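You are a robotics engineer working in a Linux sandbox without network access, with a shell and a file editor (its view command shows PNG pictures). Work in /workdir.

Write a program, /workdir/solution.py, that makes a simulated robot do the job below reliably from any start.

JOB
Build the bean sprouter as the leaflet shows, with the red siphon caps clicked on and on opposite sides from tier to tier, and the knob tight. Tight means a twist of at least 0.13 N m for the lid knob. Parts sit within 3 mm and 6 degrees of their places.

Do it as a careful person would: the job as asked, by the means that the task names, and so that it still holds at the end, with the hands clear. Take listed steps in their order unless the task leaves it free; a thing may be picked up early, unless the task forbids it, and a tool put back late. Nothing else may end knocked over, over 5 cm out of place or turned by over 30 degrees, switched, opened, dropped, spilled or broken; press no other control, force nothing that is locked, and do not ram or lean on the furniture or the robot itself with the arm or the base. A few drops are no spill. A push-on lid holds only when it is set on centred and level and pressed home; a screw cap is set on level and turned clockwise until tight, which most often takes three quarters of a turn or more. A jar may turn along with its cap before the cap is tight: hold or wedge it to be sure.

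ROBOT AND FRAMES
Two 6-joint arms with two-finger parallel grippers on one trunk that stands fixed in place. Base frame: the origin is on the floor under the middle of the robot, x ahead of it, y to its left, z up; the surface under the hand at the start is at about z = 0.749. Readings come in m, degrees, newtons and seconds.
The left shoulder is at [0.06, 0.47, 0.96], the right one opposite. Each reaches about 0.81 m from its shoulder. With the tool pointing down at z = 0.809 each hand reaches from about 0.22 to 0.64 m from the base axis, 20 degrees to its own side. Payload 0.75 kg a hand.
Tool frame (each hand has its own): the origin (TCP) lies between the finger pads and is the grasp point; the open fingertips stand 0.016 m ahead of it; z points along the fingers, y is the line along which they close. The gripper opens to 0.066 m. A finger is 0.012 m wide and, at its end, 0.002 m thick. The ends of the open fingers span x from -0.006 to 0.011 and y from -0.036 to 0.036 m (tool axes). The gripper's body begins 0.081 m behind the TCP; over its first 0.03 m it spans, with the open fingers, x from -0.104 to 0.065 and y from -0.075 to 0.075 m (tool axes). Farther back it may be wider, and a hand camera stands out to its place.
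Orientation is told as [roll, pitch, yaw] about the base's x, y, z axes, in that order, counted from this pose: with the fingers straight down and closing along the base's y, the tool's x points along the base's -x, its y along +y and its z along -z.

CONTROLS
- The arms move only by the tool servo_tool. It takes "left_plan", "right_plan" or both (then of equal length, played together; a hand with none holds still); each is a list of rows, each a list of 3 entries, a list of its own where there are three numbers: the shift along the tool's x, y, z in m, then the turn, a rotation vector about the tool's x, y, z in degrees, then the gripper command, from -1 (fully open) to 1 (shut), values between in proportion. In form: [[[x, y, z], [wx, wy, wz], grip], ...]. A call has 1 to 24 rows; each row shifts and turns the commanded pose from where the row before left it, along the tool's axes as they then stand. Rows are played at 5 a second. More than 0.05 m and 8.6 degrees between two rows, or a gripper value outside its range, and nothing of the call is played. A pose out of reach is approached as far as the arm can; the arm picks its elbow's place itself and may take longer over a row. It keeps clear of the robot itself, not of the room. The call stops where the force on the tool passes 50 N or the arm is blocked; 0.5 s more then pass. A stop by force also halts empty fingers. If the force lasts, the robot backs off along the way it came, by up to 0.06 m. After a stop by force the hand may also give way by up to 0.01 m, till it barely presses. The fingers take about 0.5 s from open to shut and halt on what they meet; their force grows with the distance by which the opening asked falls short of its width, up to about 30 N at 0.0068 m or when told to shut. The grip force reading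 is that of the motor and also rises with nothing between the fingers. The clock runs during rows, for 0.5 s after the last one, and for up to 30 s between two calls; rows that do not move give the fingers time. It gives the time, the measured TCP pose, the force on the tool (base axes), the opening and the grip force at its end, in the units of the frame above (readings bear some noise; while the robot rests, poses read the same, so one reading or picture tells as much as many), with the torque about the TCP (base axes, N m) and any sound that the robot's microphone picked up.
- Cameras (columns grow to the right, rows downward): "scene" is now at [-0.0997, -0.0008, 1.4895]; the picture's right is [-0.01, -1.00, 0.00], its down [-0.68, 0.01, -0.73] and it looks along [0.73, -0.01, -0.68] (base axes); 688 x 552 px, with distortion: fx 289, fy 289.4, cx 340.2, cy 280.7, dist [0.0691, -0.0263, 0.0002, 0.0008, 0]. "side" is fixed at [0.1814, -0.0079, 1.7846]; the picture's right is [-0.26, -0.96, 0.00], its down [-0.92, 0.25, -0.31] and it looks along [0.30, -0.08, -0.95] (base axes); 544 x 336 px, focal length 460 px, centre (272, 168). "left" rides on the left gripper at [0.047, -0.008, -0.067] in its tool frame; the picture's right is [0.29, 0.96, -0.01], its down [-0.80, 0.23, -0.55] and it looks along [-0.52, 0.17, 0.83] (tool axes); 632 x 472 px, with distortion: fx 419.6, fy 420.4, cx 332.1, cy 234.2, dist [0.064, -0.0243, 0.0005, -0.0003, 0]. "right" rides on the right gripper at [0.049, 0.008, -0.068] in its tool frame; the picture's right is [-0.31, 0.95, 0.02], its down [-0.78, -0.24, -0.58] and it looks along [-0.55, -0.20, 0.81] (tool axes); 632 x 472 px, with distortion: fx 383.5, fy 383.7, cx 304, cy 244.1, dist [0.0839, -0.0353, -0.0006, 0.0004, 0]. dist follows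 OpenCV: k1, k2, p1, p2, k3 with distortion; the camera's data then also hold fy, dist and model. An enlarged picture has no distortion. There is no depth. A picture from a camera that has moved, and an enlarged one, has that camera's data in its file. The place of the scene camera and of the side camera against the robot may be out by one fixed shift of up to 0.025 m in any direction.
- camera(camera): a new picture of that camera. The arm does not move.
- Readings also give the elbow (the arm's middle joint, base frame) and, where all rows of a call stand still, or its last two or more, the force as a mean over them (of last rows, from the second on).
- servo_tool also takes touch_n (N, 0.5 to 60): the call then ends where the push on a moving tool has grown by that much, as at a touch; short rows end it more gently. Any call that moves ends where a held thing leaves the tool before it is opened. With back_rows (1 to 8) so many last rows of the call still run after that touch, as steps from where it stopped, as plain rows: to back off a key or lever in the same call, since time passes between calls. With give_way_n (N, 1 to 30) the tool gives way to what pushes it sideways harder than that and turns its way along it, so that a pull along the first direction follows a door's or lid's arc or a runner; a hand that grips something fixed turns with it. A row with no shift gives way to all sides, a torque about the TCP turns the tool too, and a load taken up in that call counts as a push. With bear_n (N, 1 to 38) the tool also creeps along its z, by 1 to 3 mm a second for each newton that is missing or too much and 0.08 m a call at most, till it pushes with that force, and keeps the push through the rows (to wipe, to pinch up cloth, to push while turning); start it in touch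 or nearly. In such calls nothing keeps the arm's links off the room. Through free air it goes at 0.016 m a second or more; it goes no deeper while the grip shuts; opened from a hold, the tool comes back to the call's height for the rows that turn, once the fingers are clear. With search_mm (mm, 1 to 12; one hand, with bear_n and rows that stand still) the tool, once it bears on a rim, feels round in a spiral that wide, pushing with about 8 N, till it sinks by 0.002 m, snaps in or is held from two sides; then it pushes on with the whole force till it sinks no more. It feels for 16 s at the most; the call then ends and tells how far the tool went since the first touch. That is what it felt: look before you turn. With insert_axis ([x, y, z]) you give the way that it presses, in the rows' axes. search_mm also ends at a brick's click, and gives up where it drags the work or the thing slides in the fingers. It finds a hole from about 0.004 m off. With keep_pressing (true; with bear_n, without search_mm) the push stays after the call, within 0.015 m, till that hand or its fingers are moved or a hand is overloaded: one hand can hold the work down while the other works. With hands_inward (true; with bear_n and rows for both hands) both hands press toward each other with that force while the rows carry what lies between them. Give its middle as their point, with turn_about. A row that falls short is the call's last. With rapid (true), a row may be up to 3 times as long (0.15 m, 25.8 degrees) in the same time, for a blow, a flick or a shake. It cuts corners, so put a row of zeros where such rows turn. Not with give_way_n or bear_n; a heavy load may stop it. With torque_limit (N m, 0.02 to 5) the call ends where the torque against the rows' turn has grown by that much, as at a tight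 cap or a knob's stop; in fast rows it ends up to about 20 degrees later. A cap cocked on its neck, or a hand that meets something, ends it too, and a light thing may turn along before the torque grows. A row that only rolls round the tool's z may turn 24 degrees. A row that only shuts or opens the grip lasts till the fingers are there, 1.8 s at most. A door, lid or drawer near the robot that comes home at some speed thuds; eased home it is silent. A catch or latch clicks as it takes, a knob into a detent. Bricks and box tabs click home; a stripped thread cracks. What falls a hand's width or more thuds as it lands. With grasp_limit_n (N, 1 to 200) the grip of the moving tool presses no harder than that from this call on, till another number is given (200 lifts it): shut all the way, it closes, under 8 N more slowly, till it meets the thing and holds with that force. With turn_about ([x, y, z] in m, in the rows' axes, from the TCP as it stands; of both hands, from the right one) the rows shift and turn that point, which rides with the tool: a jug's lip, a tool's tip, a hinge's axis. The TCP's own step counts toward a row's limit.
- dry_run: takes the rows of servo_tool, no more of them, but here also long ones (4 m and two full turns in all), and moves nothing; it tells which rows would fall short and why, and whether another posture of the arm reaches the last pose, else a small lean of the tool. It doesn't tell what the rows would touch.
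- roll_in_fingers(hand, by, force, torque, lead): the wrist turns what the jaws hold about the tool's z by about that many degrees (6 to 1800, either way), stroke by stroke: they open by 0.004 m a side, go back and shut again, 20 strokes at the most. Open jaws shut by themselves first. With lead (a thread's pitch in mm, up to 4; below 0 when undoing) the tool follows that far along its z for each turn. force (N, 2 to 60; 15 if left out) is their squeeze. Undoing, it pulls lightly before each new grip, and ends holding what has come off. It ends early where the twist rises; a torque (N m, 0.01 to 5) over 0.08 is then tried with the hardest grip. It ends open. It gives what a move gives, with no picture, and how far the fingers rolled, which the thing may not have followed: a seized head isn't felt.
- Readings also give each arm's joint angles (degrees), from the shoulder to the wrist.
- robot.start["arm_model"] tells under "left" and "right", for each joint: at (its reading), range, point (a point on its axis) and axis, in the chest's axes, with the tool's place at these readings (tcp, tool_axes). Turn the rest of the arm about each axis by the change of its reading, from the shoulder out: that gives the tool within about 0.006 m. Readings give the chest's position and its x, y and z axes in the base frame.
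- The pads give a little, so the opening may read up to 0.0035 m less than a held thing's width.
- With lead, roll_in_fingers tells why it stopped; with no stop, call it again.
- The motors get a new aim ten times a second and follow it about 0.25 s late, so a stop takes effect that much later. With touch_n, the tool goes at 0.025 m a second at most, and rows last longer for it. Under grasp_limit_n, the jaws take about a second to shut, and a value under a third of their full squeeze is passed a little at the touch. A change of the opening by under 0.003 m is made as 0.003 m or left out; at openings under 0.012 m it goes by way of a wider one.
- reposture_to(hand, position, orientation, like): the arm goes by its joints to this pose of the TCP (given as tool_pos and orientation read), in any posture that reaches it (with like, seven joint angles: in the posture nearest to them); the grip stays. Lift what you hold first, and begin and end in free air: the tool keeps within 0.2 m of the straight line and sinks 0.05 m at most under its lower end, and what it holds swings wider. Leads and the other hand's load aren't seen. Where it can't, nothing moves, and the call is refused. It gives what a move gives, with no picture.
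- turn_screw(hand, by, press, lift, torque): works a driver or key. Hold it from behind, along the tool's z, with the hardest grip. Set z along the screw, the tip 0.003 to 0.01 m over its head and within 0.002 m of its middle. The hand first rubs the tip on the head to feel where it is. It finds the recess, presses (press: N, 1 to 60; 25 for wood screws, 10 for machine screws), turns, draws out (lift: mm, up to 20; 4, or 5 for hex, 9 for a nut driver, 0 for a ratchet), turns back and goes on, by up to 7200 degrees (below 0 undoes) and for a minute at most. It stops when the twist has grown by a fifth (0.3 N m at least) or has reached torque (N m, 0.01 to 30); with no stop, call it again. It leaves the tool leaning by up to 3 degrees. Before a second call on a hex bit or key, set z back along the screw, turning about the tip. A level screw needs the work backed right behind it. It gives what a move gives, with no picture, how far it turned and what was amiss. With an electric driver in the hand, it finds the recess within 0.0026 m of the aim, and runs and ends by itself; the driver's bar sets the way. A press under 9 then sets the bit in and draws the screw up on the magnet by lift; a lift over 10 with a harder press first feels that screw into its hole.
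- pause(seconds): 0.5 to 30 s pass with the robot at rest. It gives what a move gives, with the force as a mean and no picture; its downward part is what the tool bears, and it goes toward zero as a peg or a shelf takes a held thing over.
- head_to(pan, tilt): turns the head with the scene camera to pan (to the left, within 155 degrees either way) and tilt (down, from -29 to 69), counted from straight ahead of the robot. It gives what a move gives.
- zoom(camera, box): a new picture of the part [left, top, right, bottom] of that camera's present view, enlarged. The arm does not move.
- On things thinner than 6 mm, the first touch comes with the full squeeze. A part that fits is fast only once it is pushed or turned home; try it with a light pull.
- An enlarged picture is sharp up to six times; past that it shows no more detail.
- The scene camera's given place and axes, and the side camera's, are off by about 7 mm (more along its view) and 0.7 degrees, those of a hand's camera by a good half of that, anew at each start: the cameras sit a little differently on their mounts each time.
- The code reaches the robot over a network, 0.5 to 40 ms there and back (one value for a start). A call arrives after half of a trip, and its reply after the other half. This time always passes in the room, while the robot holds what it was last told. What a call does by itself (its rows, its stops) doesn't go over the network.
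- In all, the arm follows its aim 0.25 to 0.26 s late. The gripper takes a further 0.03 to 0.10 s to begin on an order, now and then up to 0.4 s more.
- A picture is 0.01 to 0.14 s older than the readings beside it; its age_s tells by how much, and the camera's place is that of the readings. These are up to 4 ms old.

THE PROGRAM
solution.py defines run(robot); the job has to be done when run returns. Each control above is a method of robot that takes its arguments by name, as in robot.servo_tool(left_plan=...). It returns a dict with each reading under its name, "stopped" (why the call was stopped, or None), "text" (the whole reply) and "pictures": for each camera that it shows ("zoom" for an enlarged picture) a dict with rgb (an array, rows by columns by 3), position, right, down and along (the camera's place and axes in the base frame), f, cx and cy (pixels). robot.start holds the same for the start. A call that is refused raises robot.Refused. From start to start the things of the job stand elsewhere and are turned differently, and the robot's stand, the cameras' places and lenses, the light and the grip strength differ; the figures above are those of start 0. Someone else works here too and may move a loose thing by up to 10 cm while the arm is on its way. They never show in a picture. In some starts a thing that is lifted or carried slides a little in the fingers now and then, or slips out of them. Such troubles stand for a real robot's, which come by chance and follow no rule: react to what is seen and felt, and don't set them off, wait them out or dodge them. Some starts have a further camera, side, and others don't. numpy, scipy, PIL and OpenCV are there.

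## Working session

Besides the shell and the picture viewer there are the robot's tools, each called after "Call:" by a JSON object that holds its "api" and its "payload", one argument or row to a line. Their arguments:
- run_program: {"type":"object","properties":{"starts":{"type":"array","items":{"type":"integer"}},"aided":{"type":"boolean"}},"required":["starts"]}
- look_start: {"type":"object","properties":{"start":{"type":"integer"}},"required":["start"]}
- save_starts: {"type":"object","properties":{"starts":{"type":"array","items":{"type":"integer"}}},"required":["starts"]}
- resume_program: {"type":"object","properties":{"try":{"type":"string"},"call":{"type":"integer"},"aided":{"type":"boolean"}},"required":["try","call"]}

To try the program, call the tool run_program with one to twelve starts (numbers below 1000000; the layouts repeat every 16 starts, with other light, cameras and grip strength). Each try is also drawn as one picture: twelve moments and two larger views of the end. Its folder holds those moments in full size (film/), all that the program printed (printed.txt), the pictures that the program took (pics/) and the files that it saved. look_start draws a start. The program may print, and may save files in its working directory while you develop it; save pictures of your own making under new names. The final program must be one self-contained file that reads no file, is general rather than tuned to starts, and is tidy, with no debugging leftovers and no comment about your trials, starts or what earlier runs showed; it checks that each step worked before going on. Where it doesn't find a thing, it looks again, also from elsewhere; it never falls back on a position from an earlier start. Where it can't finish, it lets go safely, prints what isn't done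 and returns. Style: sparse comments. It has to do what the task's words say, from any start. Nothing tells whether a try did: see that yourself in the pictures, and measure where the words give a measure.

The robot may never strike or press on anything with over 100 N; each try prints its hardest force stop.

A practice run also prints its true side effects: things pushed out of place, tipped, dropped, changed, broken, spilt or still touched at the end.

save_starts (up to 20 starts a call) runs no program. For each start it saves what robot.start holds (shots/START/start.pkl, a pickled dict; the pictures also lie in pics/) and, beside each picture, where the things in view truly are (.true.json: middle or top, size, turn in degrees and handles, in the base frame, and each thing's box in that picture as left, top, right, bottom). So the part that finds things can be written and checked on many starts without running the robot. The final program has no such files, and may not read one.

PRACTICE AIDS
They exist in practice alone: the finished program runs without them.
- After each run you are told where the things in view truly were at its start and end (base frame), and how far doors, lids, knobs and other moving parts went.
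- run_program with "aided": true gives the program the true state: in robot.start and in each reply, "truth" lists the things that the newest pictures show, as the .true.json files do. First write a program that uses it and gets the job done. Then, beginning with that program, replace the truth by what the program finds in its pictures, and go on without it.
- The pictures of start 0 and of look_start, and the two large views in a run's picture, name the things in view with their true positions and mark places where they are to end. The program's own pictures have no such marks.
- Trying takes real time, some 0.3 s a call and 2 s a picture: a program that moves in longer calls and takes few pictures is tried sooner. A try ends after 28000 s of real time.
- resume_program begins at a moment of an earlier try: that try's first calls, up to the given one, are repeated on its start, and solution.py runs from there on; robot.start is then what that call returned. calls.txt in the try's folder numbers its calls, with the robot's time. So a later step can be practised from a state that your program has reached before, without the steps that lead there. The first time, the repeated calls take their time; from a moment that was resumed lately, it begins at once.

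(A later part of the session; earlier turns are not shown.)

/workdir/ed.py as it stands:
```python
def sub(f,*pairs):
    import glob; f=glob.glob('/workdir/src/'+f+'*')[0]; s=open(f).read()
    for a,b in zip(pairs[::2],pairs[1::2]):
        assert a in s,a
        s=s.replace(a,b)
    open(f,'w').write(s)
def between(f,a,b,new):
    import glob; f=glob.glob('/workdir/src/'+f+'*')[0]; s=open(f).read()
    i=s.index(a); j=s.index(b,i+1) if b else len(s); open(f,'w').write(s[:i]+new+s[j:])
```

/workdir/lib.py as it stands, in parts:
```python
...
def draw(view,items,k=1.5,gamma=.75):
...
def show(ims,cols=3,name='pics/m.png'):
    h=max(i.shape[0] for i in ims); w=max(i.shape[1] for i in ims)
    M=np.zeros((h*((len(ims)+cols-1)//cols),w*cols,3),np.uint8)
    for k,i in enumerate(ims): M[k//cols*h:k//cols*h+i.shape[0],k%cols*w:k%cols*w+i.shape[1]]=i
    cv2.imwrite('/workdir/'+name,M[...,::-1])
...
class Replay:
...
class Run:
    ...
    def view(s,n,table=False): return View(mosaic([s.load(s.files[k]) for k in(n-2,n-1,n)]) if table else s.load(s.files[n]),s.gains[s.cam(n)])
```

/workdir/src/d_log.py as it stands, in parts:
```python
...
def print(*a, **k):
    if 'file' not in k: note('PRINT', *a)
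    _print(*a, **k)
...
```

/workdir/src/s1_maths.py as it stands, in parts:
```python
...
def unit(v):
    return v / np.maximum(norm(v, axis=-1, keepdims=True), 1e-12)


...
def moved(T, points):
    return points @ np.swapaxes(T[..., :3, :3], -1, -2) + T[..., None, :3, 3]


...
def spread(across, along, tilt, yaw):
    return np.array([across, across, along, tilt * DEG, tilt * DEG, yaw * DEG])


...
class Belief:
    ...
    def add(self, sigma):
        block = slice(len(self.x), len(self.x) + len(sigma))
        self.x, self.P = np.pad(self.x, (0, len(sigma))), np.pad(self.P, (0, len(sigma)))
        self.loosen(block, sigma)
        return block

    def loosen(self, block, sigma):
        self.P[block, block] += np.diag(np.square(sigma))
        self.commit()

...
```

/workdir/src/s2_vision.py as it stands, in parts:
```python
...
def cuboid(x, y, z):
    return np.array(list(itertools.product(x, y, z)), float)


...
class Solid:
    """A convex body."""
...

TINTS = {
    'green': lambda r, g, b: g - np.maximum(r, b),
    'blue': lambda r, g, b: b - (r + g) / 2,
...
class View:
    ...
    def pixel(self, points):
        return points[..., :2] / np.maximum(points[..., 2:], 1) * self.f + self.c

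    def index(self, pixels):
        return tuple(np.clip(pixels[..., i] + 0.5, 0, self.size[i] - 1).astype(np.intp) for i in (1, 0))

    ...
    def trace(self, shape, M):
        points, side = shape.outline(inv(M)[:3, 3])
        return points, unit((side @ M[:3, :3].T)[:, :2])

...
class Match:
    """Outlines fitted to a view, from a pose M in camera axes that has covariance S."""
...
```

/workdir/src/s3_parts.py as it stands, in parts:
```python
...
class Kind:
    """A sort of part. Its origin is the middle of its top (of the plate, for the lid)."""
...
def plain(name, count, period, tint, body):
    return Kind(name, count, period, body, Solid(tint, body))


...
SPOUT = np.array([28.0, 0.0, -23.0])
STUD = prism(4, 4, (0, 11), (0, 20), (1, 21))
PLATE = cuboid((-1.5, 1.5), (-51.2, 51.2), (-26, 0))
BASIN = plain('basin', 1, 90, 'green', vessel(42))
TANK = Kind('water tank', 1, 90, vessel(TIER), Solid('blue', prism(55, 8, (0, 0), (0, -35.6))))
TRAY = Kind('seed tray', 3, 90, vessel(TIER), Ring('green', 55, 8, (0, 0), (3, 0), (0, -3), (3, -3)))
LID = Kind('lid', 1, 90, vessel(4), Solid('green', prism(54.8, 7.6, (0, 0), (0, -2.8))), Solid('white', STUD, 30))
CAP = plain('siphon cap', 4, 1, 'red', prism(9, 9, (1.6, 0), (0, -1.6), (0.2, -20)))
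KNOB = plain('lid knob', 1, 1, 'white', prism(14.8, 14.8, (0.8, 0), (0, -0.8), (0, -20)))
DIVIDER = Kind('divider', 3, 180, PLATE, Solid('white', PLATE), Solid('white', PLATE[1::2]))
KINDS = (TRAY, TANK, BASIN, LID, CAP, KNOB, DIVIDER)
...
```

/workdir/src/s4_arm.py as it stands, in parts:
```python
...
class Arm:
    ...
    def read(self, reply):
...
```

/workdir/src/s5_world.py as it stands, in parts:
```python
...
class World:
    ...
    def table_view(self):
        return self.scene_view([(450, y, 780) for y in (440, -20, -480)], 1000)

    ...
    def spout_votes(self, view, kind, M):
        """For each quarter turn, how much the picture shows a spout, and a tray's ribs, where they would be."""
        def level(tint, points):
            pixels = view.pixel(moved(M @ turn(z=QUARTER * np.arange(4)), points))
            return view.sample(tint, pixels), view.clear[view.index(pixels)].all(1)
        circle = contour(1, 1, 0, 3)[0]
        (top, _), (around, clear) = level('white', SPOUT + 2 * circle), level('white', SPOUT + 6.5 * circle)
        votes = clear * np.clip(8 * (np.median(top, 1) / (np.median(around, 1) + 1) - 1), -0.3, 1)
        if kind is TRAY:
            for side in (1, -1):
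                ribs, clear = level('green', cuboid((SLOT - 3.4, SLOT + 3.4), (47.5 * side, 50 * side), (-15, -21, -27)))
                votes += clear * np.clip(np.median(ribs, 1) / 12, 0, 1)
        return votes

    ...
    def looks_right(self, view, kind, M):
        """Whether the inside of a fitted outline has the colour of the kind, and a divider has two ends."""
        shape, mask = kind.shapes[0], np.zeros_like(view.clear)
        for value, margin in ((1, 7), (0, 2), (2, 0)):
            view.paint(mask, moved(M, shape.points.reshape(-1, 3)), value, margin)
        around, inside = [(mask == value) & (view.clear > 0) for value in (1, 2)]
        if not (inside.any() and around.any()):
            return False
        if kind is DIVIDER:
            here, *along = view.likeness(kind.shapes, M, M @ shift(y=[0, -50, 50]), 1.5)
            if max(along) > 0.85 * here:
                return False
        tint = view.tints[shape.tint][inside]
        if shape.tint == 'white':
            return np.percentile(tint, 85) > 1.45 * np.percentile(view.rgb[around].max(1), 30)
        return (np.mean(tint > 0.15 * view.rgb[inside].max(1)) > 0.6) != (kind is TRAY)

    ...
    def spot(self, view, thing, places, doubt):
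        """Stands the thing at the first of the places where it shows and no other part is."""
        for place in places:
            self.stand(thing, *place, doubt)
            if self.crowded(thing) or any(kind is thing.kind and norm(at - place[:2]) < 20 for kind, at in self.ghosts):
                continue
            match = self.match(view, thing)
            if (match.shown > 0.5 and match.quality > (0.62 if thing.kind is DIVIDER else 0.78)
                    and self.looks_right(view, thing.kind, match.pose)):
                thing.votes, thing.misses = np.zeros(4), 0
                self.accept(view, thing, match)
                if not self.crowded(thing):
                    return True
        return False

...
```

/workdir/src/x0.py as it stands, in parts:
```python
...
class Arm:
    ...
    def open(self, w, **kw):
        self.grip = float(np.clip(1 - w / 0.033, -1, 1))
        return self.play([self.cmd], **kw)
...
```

```bash
cd /workdir && python3 - <<'E'
exec(open('ed.py').read())
sub('s5',"""                thing.votes, thing.misses = np.zeros(4), 0
""","""                thing.votes, thing.misses = np.zeros(4), 0
                thing.loosen(spread(200, 0, 0, 30))
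""")
E
time python3 c3.py 017_start37; python3 c3.py 017_start36 017_start38 013_start18 013_start33 013_start35 | grep -E "^26|true"
```

```text
survey mean [ 0.87  9.89 -5.25] sd [4.27 1.72 1.54] sig [15.15 12.73  7.41] size 1.0597 head [ 0.09 -0.07 -5.97  0.61  0.3   0.  ] lev [752.07 774.07 772.38]
9 l mean [-7.06  2.82 -1.59] sd [4.6  1.66 1.51] sig [8.76 7.9  6.4 ] size 1.0697 head [ 2.39  8.54 -3.33  0.61  0.29  0.02] lev [748.4  770.16 768.61]
11 l mean [-7.67 -1.29 -1.93] sd [3.81 1.03 1.47] sig [5.8  5.7  5.73] size 1.0649 head [ 6.13 13.26 -6.04  0.61  0.29 -0.13] lev [748.85 770.56 769.03]
13 l mean [-7.27 -3.18 -3.24] sd [3.19 1.16 0.99] sig [5.77 5.19 5.67] size 1.0628 head [ 7.41 14.73 -6.72  0.62  0.28 -0.16] lev [749.89 771.38 770.82]
15 l mean [-7.4  -3.1  -3.07] sd [3.21 1.1  0.99] sig [5.72 5.06 5.54] size 1.0634 head [ 7.24 14.71 -6.59  0.62  0.28 -0.16] lev [749.71 771.19 770.64]
17 l mean [-7.59 -3.76 -2.19] sd [3.2  0.99 1.04] sig [5.42 4.63 4.64] size 1.0645 head [ 6.9  15.64 -6.59  0.63  0.29 -0.17] lev [748.68 770.35 769.72]
20 r mean [-0.05  1.75 -1.01] sd [0.68 0.52 1.06] sig [3.22 3.08 4.23] size 1.0658 head [ 1.03 16.93 -6.79  0.63  0.3  -0.83] lev [747.56 769.18 768.49]
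22 r mean [ 2.36  4.17 -1.67] sd [0.78 1.04 1.  ] sig [2.39 2.48 4.12] size 1.0675 head [-1.75 17.   -5.1   0.61  0.3  -1.02] lev [748.24 769.71 769.2 ]
24 r mean [ 1.89  4.52 -0.46] sd [0.7  1.18 0.98] sig [1.94 2.2  3.57] size 1.0684 head [-1.79 16.26 -5.68  0.62  0.3  -0.98] lev [747.08 768.44 767.99]
26 r mean [ 1.82  3.96 -0.73] sd [0.64 0.93 0.91] sig [1.74 1.9  3.35] size 1.0675 head [-1.23 16.43 -6.12  0.62  0.3  -0.96] lev [747.2  768.67 768.36]
true size 1.0636363636363637
survey mean [ 0.87  9.89 -5.25] sd [4.27 1.72 1.54] sig [15.15 12.73  7.41] size 1.0597 head [ 0.09 -0.07 -5.97  0.61  0.3   0.  ] lev [752.07 774.07 772.38]
9 l mean [-7.07  2.8  -1.58] sd [4.6  1.66 1.51] sig [8.74 7.89 6.39] size 1.0697 head [ 2.39  8.56 -3.32  0.61  0.29  0.02] lev [748.39 770.15 768.6 ]
11 l mean [-7.69 -2.41 -2.03] sd [3.62 1.   1.46] sig [5.61 5.3  5.69] size 1.0636 head [ 7.   14.51 -6.77  0.61  0.29 -0.16] lev [748.99 770.68 769.16]
13 l mean [-7.4  -4.47 -3.52] sd [2.95 1.36 0.94] sig [5.56 4.68 5.61] size 1.0613 head [ 8.6  16.09 -7.49  0.62  0.28 -0.2 ] lev [750.17 771.63 771.16]
15 l mean [-7.19 -4.27 -2.69] sd [3.04 1.21 0.91] sig [5.52 4.61 5.32] size 1.0624 head [ 7.77 15.89 -7.66  0.62  0.28 -0.18] lev [749.31 770.74 770.34]
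17 l mean [-7.49 -4.12 -1.17] sd [3.1  1.05 0.98] sig [5.27 4.42 4.22] size 1.0635 head [ 7.48 16.01 -8.17  0.62  0.3  -0.18] lev [747.64 769.29 768.77]
20 r mean [ 0.12  1.1  -0.47] sd [0.58 0.34 1.02] sig [3.09 2.77 3.9 ] size 1.0639 head [ 2.06 17.66 -8.47  0.63  0.31 -0.86] lev [746.99 768.63 768.02]
22 r mean [ 2.87  4.16 -1.51] sd [1.01 0.75 0.89] sig [1.8  1.93 3.79] size 1.0654 head [-0.9  17.93 -6.67  0.58  0.29 -1.11] lev [748.13 769.46 769.15]
24 r mean [1.75 4.82 0.32] sd [0.78 0.98 0.87] sig [1.5  1.66 3.16] size 1.0672 head [-0.79 16.67 -7.31  0.59  0.31 -1.03] lev [746.44 767.53 767.32]
26 r mean [ 1.54  4.03 -0.72] sd [0.63 0.73 0.71] sig [1.31 1.47 2.84] size 1.0666 head [-0.37 16.73 -6.99  0.58  0.3  -0.97] lev [747.21 768.41 768.54]
true size 1.0636363636363637
26 r mean [-1.97 -3.37 -0.1 ] sd [3.01 0.94 1.02] sig [1.81 1.7  3.18] size 1.0611 head [-7.83  6.3  -1.9   0.43  0.26  0.21] lev [748.45 770.2  769.8 ]
true size 1.0545454545454547
26 r mean [-1.93 -3.44  0.25] sd [3.17 1.13 0.9 ] sig [1.25 1.23 2.52] size 1.0624 head [-8.6   6.08 -1.44  0.43  0.26  0.26] lev [748.06 769.7  769.54]
true size 1.0545454545454547
26 r mean [-3.67 -4.44  0.06] sd [3.22 0.89 0.4 ] sig [1.76 1.84 3.6 ] size 1.0051 head [ 9.46 -2.99 -5.18  0.24  0.51  0.35] lev [754.46 775.42 775.64]
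true size 1.0
26 r mean [-3.6  -4.83  0.7 ] sd [3.37 0.93 0.51] sig [1.36 1.43 2.8 ] size 1.0051 head [ 9.   -3.05 -6.17  0.26  0.48  0.38] lev [753.77 774.9  774.93]
true size 1.0
26 r mean [-1.48 -3.36 -0.88] sd [1.02 0.35 0.53] sig [1.83 1.6  2.91] size 1.0113 head [13.2   5.9   1.6   0.2  -0.02 -0.14] lev [741.54 763.27 762.42]
true size 1.009090909090909
26 r mean [-0.92 -2.56 -0.17] sd [0.68 0.36 0.49] sig [1.34 1.14 2.18] size 1.0109 head [13.09  5.95  0.71  0.19 -0.02 -0.22] lev [740.65 762.51 761.79]
true size 1.009090909090909
true size 0.9363636363636363
true size 0.9363636363636363
26 r mean [ 1.08  3.27 -0.02] sd [0.3  0.89 0.44] sig [1.83 1.71 2.88] size 0.9595 head [  5.3   -3.74 -10.78  -0.25   0.14   0.44] lev [740.06 761.75 760.38]
true size 0.9545454545454545
26 r mean [0.58 2.5  0.27] sd [0.29 0.72 0.4 ] sig [1.35 1.22 2.36] size 0.9593 head [  5.88  -4.45 -11.63  -0.22   0.13   0.54] lev [739.73 761.34 760.19]
true size 0.9545454545454545
real	0m18.556s
user	0m18.402s
sys	0m0.220s
```

```bash
cd /workdir && cat > w1.py <<'E'
exec(open('lib.py').read())
ims=[]
L=[]
for name in('017_start38','017_start36','017_start37','013_start33','013_start35','013_start18'):
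    r=Run(name); ns=sorted({m[0] for m in r.M if m[1]=='divider' and m[2] and m[8]})
    n=ns[1] if len(ns)>1 else ns[0]; v=r.view(n); R,G,B=cv2.split(v.rgb)
    c=np.minimum(R,G)-B; w=v.tints['white']
    sl=(slice(0,260),slice(150,460))
    ims+= [np.uint8(np.clip(v.rgb,0,255))[sl]]+[np.repeat(np.uint8(np.clip(a[sl],0,255))[...,None],3,2) for a in((w-np.median(w[sl]))*4+128,128+10*c)]
show(ims,6)
E
python3 w1.py
```

```text
(no output)
```

View /workdir/pics/m.png

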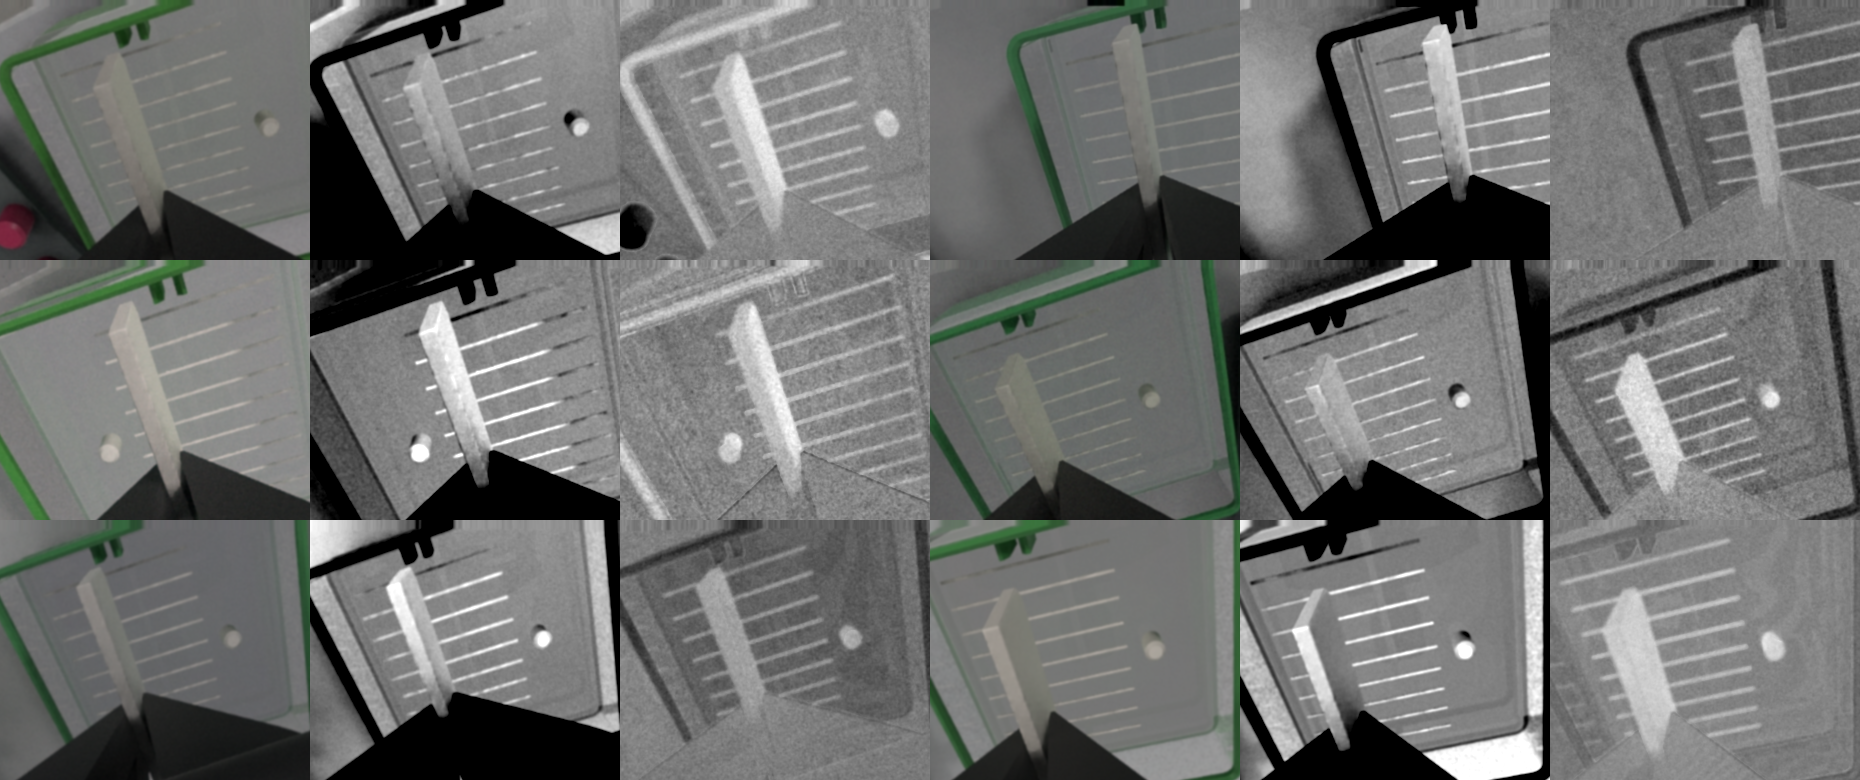

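```bash
cd /workdir && cat > w2.py <<'E'
exec(open('lib.py').read())
def cream(r,g,b):
    r,g,b=[cv2.GaussianBlur(a,(0,0),1) for a in(r,g,b)]
    return 80+500*np.clip((np.minimum(r,g)-b-0.5*abs(r-g))/(g+15),-.16,.16)
ims=[]
for name in('017_start38','017_start36','017_start37','013_start33'):
    r=Run(name); v=r.view(sorted(r.files)[3],True); c=cream(*cv2.split(v.rgb))
    ims+=[np.repeat(np.uint8(np.clip(c*1.6,0,255))[:470,-1250:,None],3,2)]
    ns=sorted({m[0] for m in r.M if m[1]=='divider' and m[2] and not m[8]}); v=r.view(ns[0]); c=cream(*cv2.split(v.rgb))
    ims[-1]=np.concatenate([ims[-1],np.repeat(np.uint8(np.clip(c*1.6,0,255))[:470,100:600,None],3,2)],1)
show(ims,1)
E
python3 w2.py; cat t1.py
```

```text
exec(open('lib.py').read())
ims=[]
for st in [int(a) for a in sys.argv[1:]] or (17,18,19,20,21,23,24,25,26,27,29,31):
    r=Replay(st); w=World(r); t0=time.process_time(); v=w.table_view(); w.survey(v,True); miss=[t.kind.name for t in w.missing]; dt=time.process_time()-t0
    A=np.array([t.pose()[:2,3] for t in w.things]); A1=np.c_[A,np.ones(len(A))]; P=A+[1e3*np.array(t['centre'][:2]) for t in r.truth if 'basin' in t['name']][0]-A[4]
    for _ in range(3):
        tr=[min((t for t in r.truth if NAMES.get(t['name']) is th.kind),key=lambda t:norm(1e3*np.array(t['centre'][:2])-p)) for th,p in zip(w.things,P)]
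        B=1e3*np.array([t['centre'][:2] for t in tr]); P=A1@np.linalg.lstsq(A1,B,rcond=None)[0]
    ye=[]
    for th,t in zip(w.things,tr):
        T=th.pose()@th.key(); per=360 if th.kind in(TRAY,TANK) else th.kind.period/DEG
        ye.append(abs((np.arctan2(T[1,0],T[0,0])/DEG-t['yaw']+per/2)%per-per/2))
    print(st,f'{dt:.0f}s',miss,'s',w.size.round(3),tr[0]['size'][0]/.11//.001/1e3,'pos',norm(P-B,axis=1).max().round(1),'yaw',np.max(ye).round(1),np.array([w.match(v,t).quality for t in w.things]),np.array([np.diff(np.sort(t.votes))[-1] for t in w.things if t.kind in(TRAY,TANK)]))
    w.blank(v); ims.append(draw(v,[(t.kind.shapes,w.in_view(v,t)(w.belief.x)) for t in w.things],1))
show(ims[:3],1)
```

View /workdir/pics/m.png

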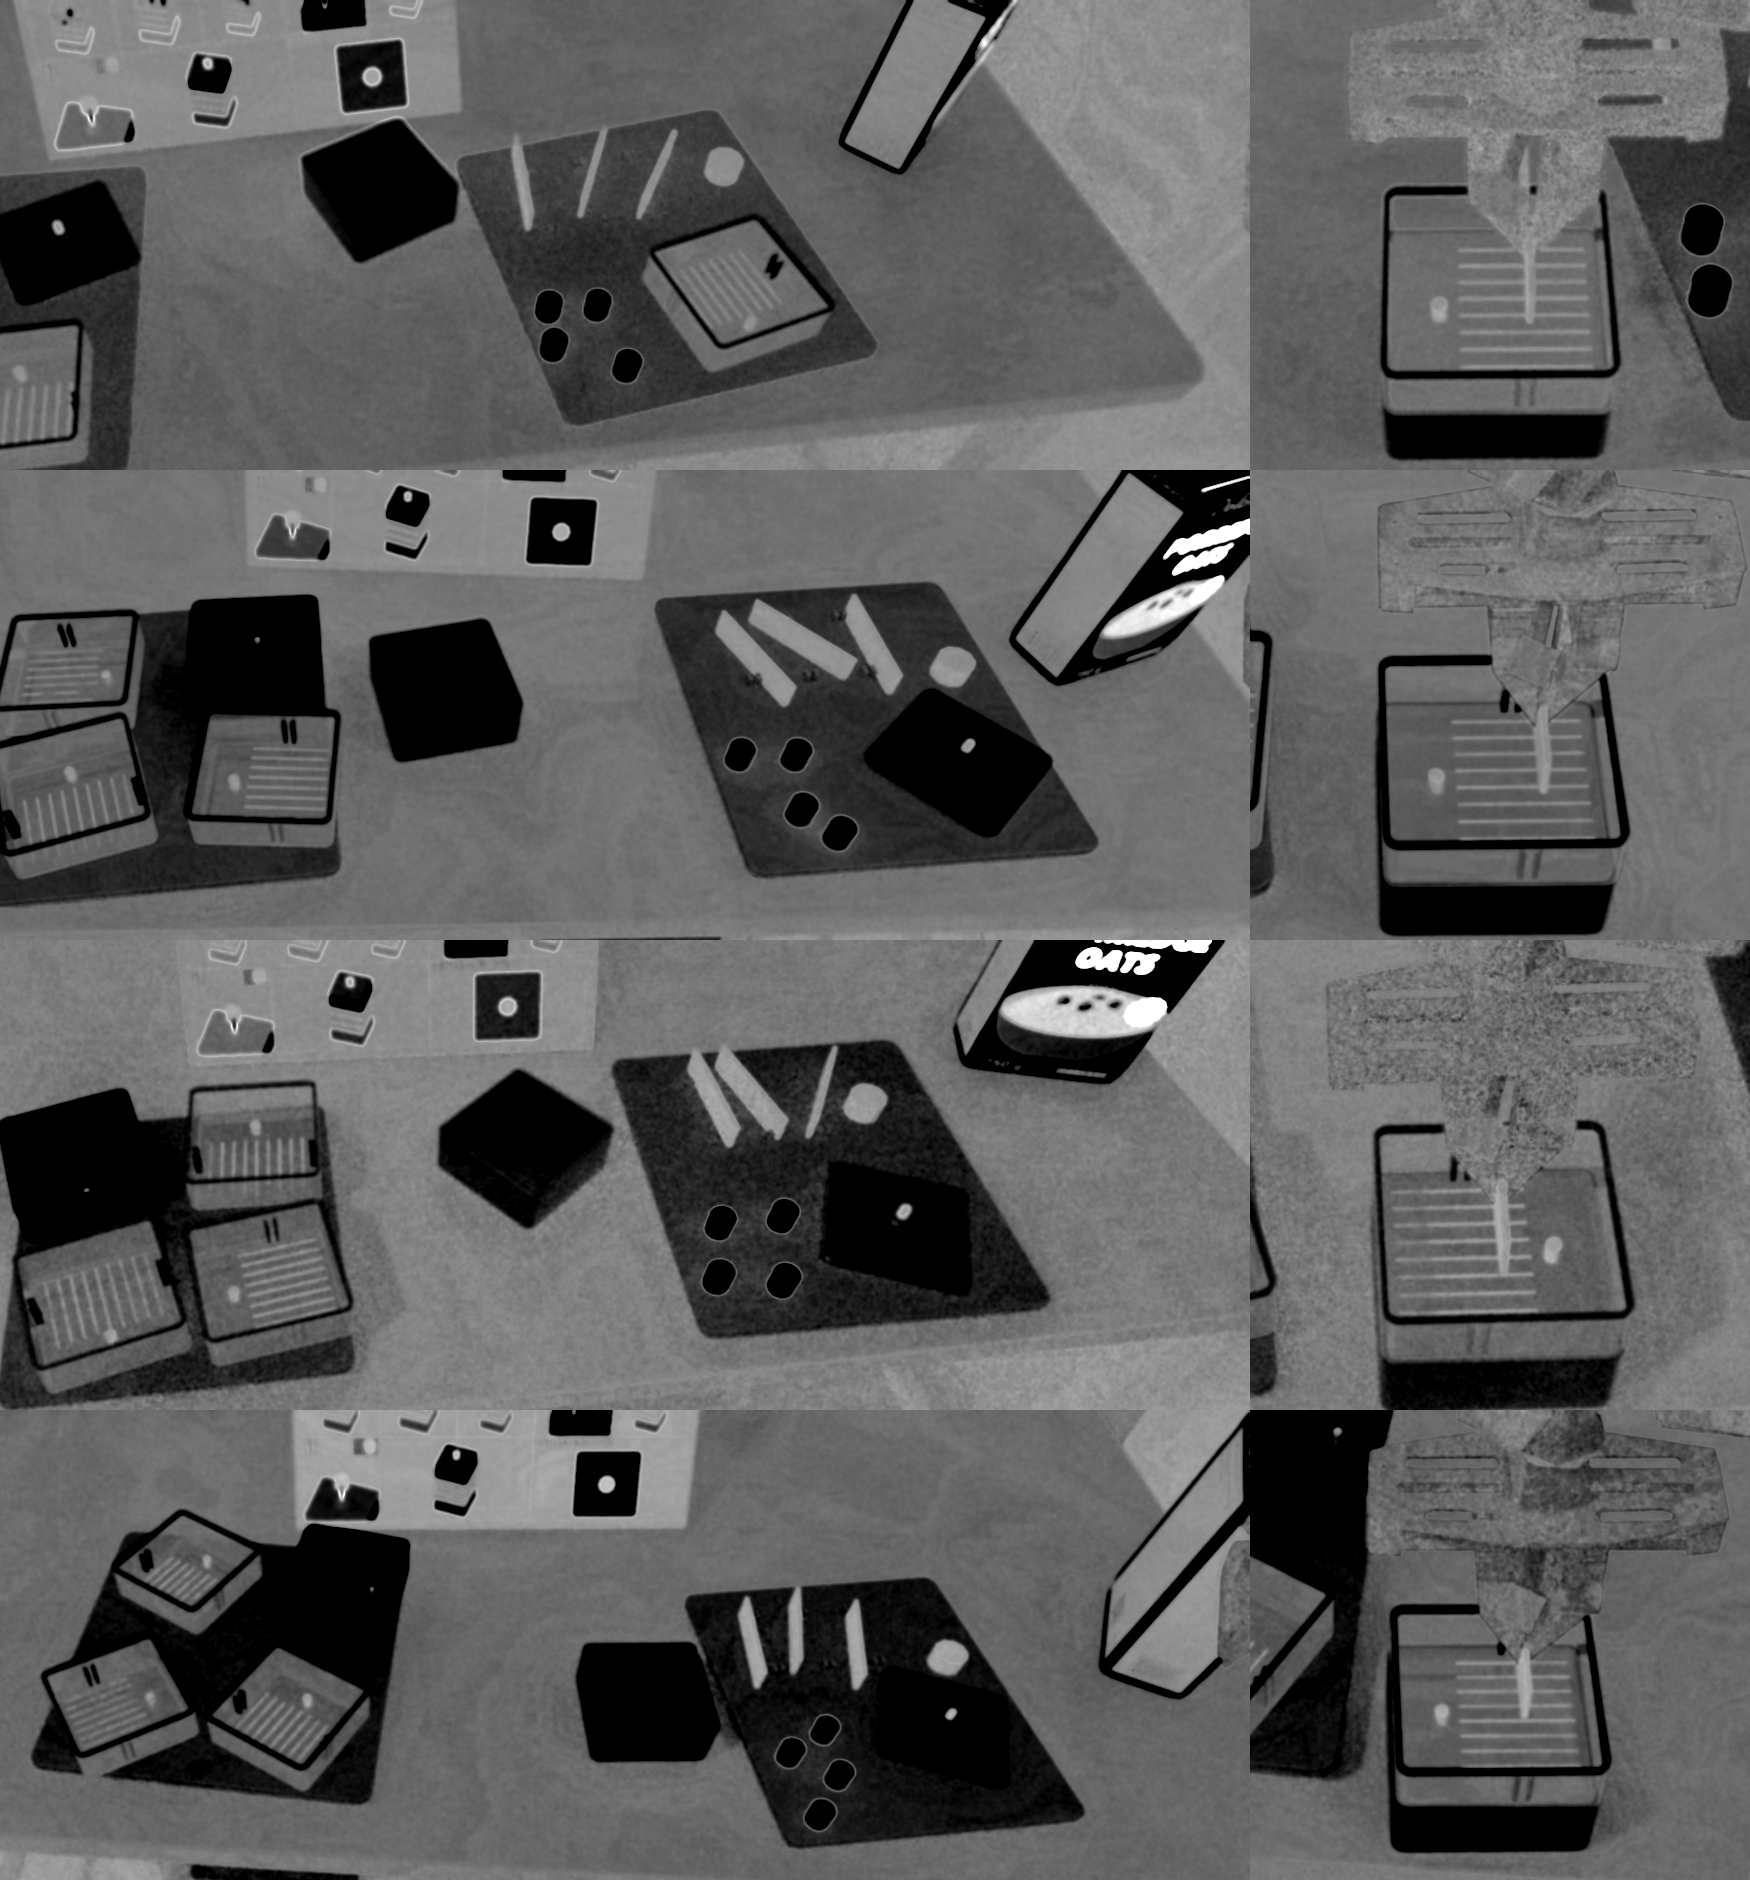

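```bash
cd /workdir && python3 - <<'E'
exec(open('ed.py').read())
sub('s2',"""TINTS = {
""","""def creaminess(r, g, b):
    warmth = cv2.GaussianBlur((np.minimum(r, g) - b - np.abs(r - g) / 2) / (g + 15), (0, 0), 1)
    return 80 + 500 * np.minimum(warmth, 0.16)


TINTS = {
    'cream': creaminess,
""")
sub('s3',"Solid('white', STUD, 30)","Solid('cream', STUD, 30)","1, 1, 'white', prism","1, 1, 'cream', prism",
"DIVIDER = Kind('divider', 3, 180, PLATE, Solid('white', PLATE), Solid('white', PLATE[1::2]))","DIVIDER = plain('divider', 3, 180, 'cream', cuboid((-1.5, 1.5), (-51.2, 51.2), (-26, 0)))",
"PLATE = cuboid((-1.5, 1.5), (-51.2, 51.2), (-26, 0))\n","")
sub('s5',"""        (top, _), (around, clear) = level('white', SPOUT + 2 * circle), level('white', SPOUT + 6.5 * circle)
""","""        (top, _), (around, clear) = [level('cream' if kind is TRAY else 'white', SPOUT + r * circle) for r in (2, 6.5)]
""","""        if shape.tint == 'white':
            return np.percentile(tint, 85) > 1.45 * np.percentile(view.rgb[around].max(1), 30)
""","""        if shape.tint == 'cream':
            return np.median(tint) > max(np.median(view.tints['cream'][around]) + 12, 85)
""")
E
cat > w3.py <<'E'
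exec(open('lib.py').read())
from collections import defaultdict
S=defaultdict(list)
for name in('013_start33','013_start35','013_start18','017_start36','017_start38'):
    r=Run(name); seen=set(); first={}; last=None
    for n,kind,held,M0,S0,pose,qual,block,arm,qs,clear in r.M:
        if held: first.setdefault(block,n)
        if name[:3]=='017' and n>(143 if '36' in name else 110): break
        if kind not in('divider','lid knob','lid') or (n,block) in seen: continue
        seen.add((n,block))
        if n!=last: v=r.view(n); last=n
        v.clear=np.unpackbits(clear)[:v.valid.size].reshape(v.valid.shape)
        K=[k for k in KINDS if k.name==kind][0]
        m=Match(v,K.shapes,M0,S0+np.diag(spread(.5,2,.3,.3)**2))
        if m.shown<.1: continue
        ray=unit(M0[:3,3]); d=m.pose[:3,3]-M0[:3,3]
        S[kind,'hand' if arm else 'scene','held' if held else 'board' if n<first.get(block,9999) else 'seat'].append((m.quality,m.shown,d@ray,norm(d-ray*(d@ray))))
for k in sorted(S):
    a=np.array(S[k]); print(k,len(a),'q',np.percentile(a[:,0],[0,10,50]),'shown',a[:,1].mean().round(2),'depth',a[:,2].mean().round(2),a[:,2].std().round(2),'lat',np.median(a[:,3]).round(2))
E
python3 w3.py; python3 t1.py 17 19 21 24 27 31
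```

```text
('divider', 'hand', 'board') 52 q [0.3  0.57 0.95] shown 0.8 depth -2.23 2.36 lat 1.21
('divider', 'hand', 'held') 41 q [0.   0.53 0.82] shown 0.28 depth 0.1 0.61 lat 0.18
('divider', 'hand', 'seat') 10 q [0.43 0.68 0.8 ] shown 0.7 depth 0.36 0.63 lat 0.97
('divider', 'scene', 'held') 29 q [0.   0.35 0.65] shown 0.22 depth -0.04 0.23 lat 0.42
('divider', 'scene', 'seat') 10 q [0.52 0.68 0.79] shown 0.64 depth 1.23 1.01 lat 2.05
('lid', 'hand', 'board') 14 q [0.95 0.97 1.  ] shown 0.64 depth 0.05 4.25 lat 1.45
('lid', 'hand', 'held') 12 q [0.87 0.92 0.96] shown 0.49 depth 0.16 0.8 lat 0.17
('lid', 'hand', 'seat') 15 q [0.69 0.71 1.  ] shown 0.52 depth -0.03 1.12 lat 0.58
('lid', 'scene', 'held') 9 q [1. 1. 1.] shown 0.54 depth 1.94 0.8 lat 0.49
('lid', 'scene', 'seat') 15 q [0.76 0.77 1.  ] shown 0.8 depth 1.96 0.98 lat 0.29
('lid knob', 'hand', 'board') 13 q [0.65 0.82 0.91] shown 0.96 depth -5.61 2.14 lat 0.71
('lid knob', 'hand', 'held') 12 q [0.52 0.54 0.83] shown 0.63 depth 0.02 1.26 lat 0.51
('lid knob', 'hand', 'seat') 3 q [0.89 0.91 0.99] shown 1.0 depth -3.68 1.98 lat 1.46
('lid knob', 'scene', 'held') 9 q [0.76 0.84 1.  ] shown 0.28 depth -0.07 0.12 lat 0.38
('lid knob', 'scene', 'seat') 3 q [0.99 0.99 0.99] shown 1.0 depth 0.62 2.38 lat 0.58
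17 5s ['lid knob', 'divider', 'divider'] s 0.966 0.936 pos 1.2 yaw 0.7 [1.   1.   1.   1.   1.   0.98 1.   1.   1.   1.   0.69] [2.04 2.47 1.07 1.14]
19 5s ['lid knob', 'divider', 'divider'] s 0.953 0.954 pos 0.8 yaw 0.6 [0.99 1.   1.   1.   0.98 1.   1.   1.   1.   1.   0.95] [1.22 1.18 1.84 0.93]
21 5s ['divider'] s 1.057 1.063 pos 1.5 yaw 0.8 [1.   1.   1.   1.   1.   0.95 1.   1.   1.   1.   0.89 0.95 0.93] [1.95 2.   1.01 0.91]
24 5s [] s 1.054 1.036 pos 1.3 yaw 179.8 [1.   1.   1.   0.99 0.91 1.   1.   1.   1.   1.   1.   0.97 0.94 0.95] [0.33 0.71 0.48 0.95]
27 5s ['lid knob'] s 1.002 1.009 pos 1.8 yaw 1.1 [1.   1.   0.99 0.93 1.   1.   1.   1.   1.   1.   0.76 0.85 0.69] [2.19 0.13 1.59 1.14]
31 5s [] s 0.961 0.927 pos 0.7 yaw 0.9 [1.   1.   1.   0.88 0.98 1.   1.   1.   1.   1.   1.   0.96 0.97 0.89] [1.   2.34 0.5  0.63]
```

```bash
cd /workdir && cat > w4.py <<'E'
exec(open('lib.py').read())
ims=[]
for name in('013_start33','013_start35','013_start18','017_start36','017_start38'):
    r=Run(name); seen=set(); last=None; c=0
    for n,kind,held,M0,S0,pose,qual,block,arm,qs,clear in r.M:
        if name[:3]=='017' and n>(143 if '36' in name else 110): break
        if kind not in('divider','lid knob') or (n,block) in seen or not arm: continue
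        seen.add((n,block))
        if n!=last: v=r.view(n); last=n
        v.clear=np.unpackbits(clear)[:v.valid.size].reshape(v.valid.shape)
        K=[k for k in KINDS if k.name==kind][0]
        m=Match(v,K.shapes,M0,S0+np.diag(spread(.5,2,.3,.3)**2))
        if m.shown>.1 and m.quality<.6 and c<3:
            c+=1; u=v.pixel(moved(m.pose,v.trace(K.shapes[0],m.pose)[0])); u=u[v.clear[v.index(u)]>0].mean(0).astype(int); u=np.clip(u,140,np.array(v.size)-140)
            sl=(slice(u[1]-140,u[1]+140),slice(u[0]-140,u[0]+140))
            ims+=[draw(v,[(K.shapes,m.pose)],1)[sl],np.repeat(np.uint8(np.clip(v.tints['cream']*1.6,0,255))[sl][...,None],3,2)]; print(name,n,m.quality)
show(ims,6)
E
python3 w4.py
```

```text
013_start33 17 0.49295774647887325
013_start33 17 0.4897959183673469
013_start33 141 0.5
013_start35 17 0.2982456140350877
013_start35 139 0.5714285714285714
013_start35 297 0.56
013_start18 20 0.57
013_start18 24 0.375
013_start18 116 0.5714285714285714
017_start36 17 0.58
017_start38 17 0.5274725274725275
```

View /workdir/pics/m.png

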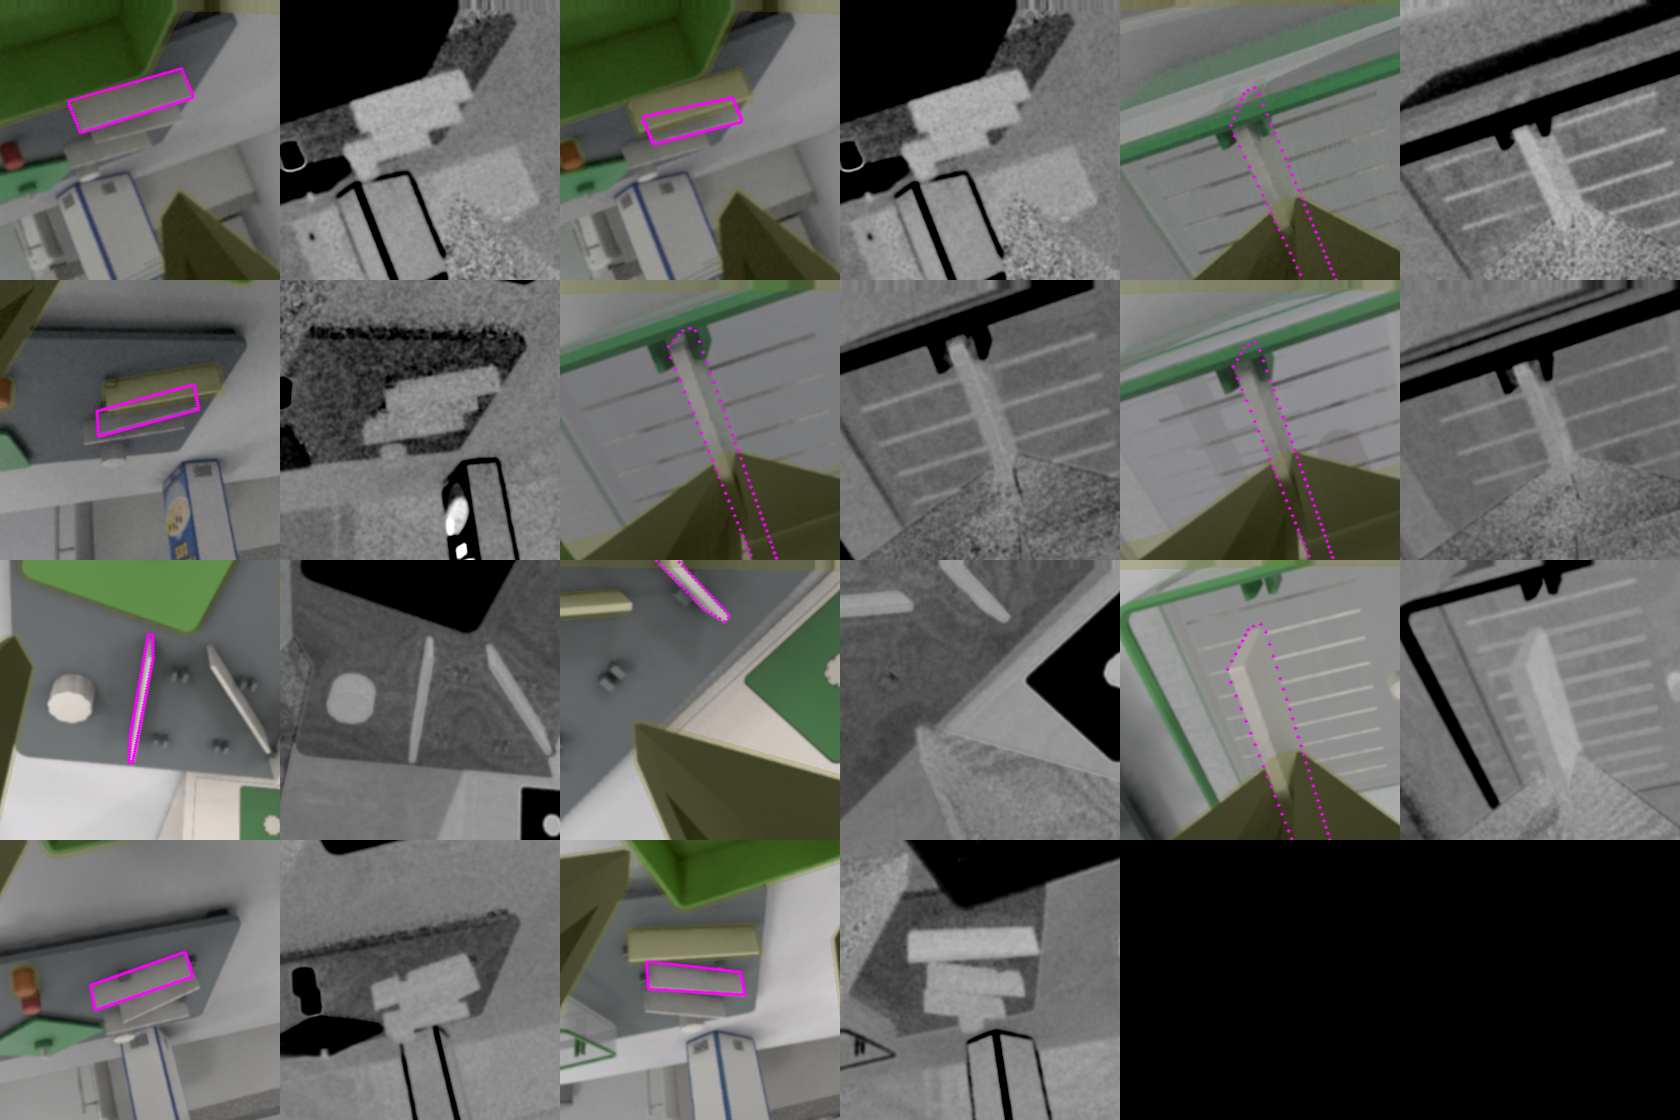

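```bash
cd /workdir && python3 - <<'E'
exec(open('ed.py').read())
between('s2',"def creaminess","    'green'","""TINTS = {
    'cream': lambda r, g, b: 50 + 4.5 * cv2.GaussianBlur(np.minimum(r, g) - b - np.abs(r - g) / 2, (0, 0), 1),
""")
sub('s5',"+ 12, 85)","+ 12, 50)")
E
sed -i "s/append((m.quality,m.shown,d@ray,norm(d-ray\*(d@ray))))/append((m.quality,m.shown,d@ray,norm(d-ray*(d@ray)),Match(v,K.shapes,M0@shift(-12,0,0),S0).quality))/; s/'lat',np.median(a\[:,3\]).round(2)/'lat',np.median(a[:,3]).round(2),'null',np.percentile(a[:,4],[50,90,100])/" w3.py; python3 w3.py; python3 t1.py 17 19 21 24 27 31
```

```text
('divider', 'hand', 'board') 51 q [0.27 0.68 0.97] shown 0.82 depth -1.67 2.15 lat 1.24 null [0.09 0.69 1.  ]
('divider', 'hand', 'held') 41 q [0.32 0.6  0.93] shown 0.28 depth 0.15 0.42 lat 0.17 null [0.   0.35 0.61]
('divider', 'hand', 'seat') 10 q [0.65 0.83 0.86] shown 0.7 depth 0.34 0.45 lat 0.99 null [0.13 0.2  0.27]
('divider', 'scene', 'held') 29 q [0.   0.44 0.8 ] shown 0.22 depth -0.06 0.23 lat 0.47 null [0. 0. 0.]
('divider', 'scene', 'seat') 10 q [0.44 0.66 0.81] shown 0.64 depth 1.3 1.06 lat 2.4 null [0.   0.23 0.25]
('lid', 'hand', 'board') 14 q [0.85 0.89 1.  ] shown 0.64 depth 0.16 4.24 lat 1.49 null [0.43 1.   1.  ]
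('lid', 'hand', 'held') 12 q [0.92 0.94 0.98] shown 0.49 depth 0.16 0.8 lat 0.14 null [0.35 0.45 0.45]
('lid', 'hand', 'seat') 15 q [0.69 0.71 1.  ] shown 0.52 depth -0.04 1.09 lat 0.61 null [0.23 0.4  0.46]
('lid', 'scene', 'held') 9 q [1. 1. 1.] shown 0.54 depth 1.94 0.8 lat 0.49 null [0.33 0.41 0.41]
('lid', 'scene', 'seat') 15 q [0.76 0.77 1.  ] shown 0.8 depth 1.99 1.0 lat 0.27 null [0.3  0.34 0.38]
('lid knob', 'hand', 'board') 13 q [0.87 0.89 0.97] shown 0.96 depth -4.69 2.41 lat 0.7 null [0.22 0.27 0.32]
('lid knob', 'hand', 'held') 12 q [0.5  0.58 0.83] shown 0.64 depth 0.07 1.27 lat 0.58 null [0.   0.   0.14]
('lid knob', 'hand', 'seat') 3 q [0.92 0.93 0.99] shown 1.0 depth -1.49 2.03 lat 1.39 null [0.27 0.34 0.36]
('lid knob', 'scene', 'held') 9 q [0.76 0.87 1.  ] shown 0.28 depth -0.09 0.13 lat 0.39 null [0. 0. 0.]
('lid knob', 'scene', 'seat') 3 q [0.96 0.96 0.97] shown 1.0 depth 2.53 1.36 lat 0.66 null [0.   0.06 0.08]
17 5s ['lid knob'] s 0.966 0.936 pos 1.9 yaw 0.7 [1.   1.   1.   1.   1.   0.99 1.   1.   1.   1.   0.65 0.72 0.65] [1.93 2.51 1.29 1.14]
19 5s [] s 0.953 0.954 pos 0.9 yaw 0.6 [0.99 1.   1.   1.   0.98 1.   1.   1.   1.   1.   0.99 0.93 0.97 0.96] [1.22 1.08 1.74 0.93]
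21 5s [] s 1.057 1.063 pos 1.5 yaw 0.8 [1.   1.   1.   1.   1.   0.84 1.   1.   1.   1.   1.   0.98 0.94 0.98] [1.95 2.   1.01 0.91]
24 5s [] s 1.054 1.036 pos 1.7 yaw 179.9 [1.   1.   1.   0.99 0.92 1.   1.   1.   1.   1.   1.   0.99 0.95 0.96] [0.33 0.71 0.68 0.95]
27 5s [] s 1.003 1.009 pos 1.7 yaw 1.1 [1.   1.   0.99 0.93 1.   0.99 1.   1.   1.   1.   0.97 0.94 0.99 0.9 ] [2.24 0.13 1.18 1.14]
31 5s [] s 0.962 0.927 pos 0.7 yaw 0.8 [1.   1.   1.   0.88 0.98 0.95 1.   1.   1.   1.   1.   0.96 0.96 0.85] [1.   2.   0.5  0.63]
```

```bash
cd /workdir && cat > w5.py <<'E'
exec(open('lib.py').read())
ims=[]
for st in (17,24,27):
    r=Replay(st); w=World(r); v=w.table_view(); sl=(slice(40,470),slice(930,1560) if st==17 else slice(150,780))
    ims+=[np.uint8(np.clip(v.rgb,0,255))[sl],np.repeat(np.uint8(np.clip(v.tints['cream']*2,0,255))[sl][...,None],3,2)]
show(ims[::2]+ims[1::2],3)
E
python3 w5.py
```

```text
(no output)
```

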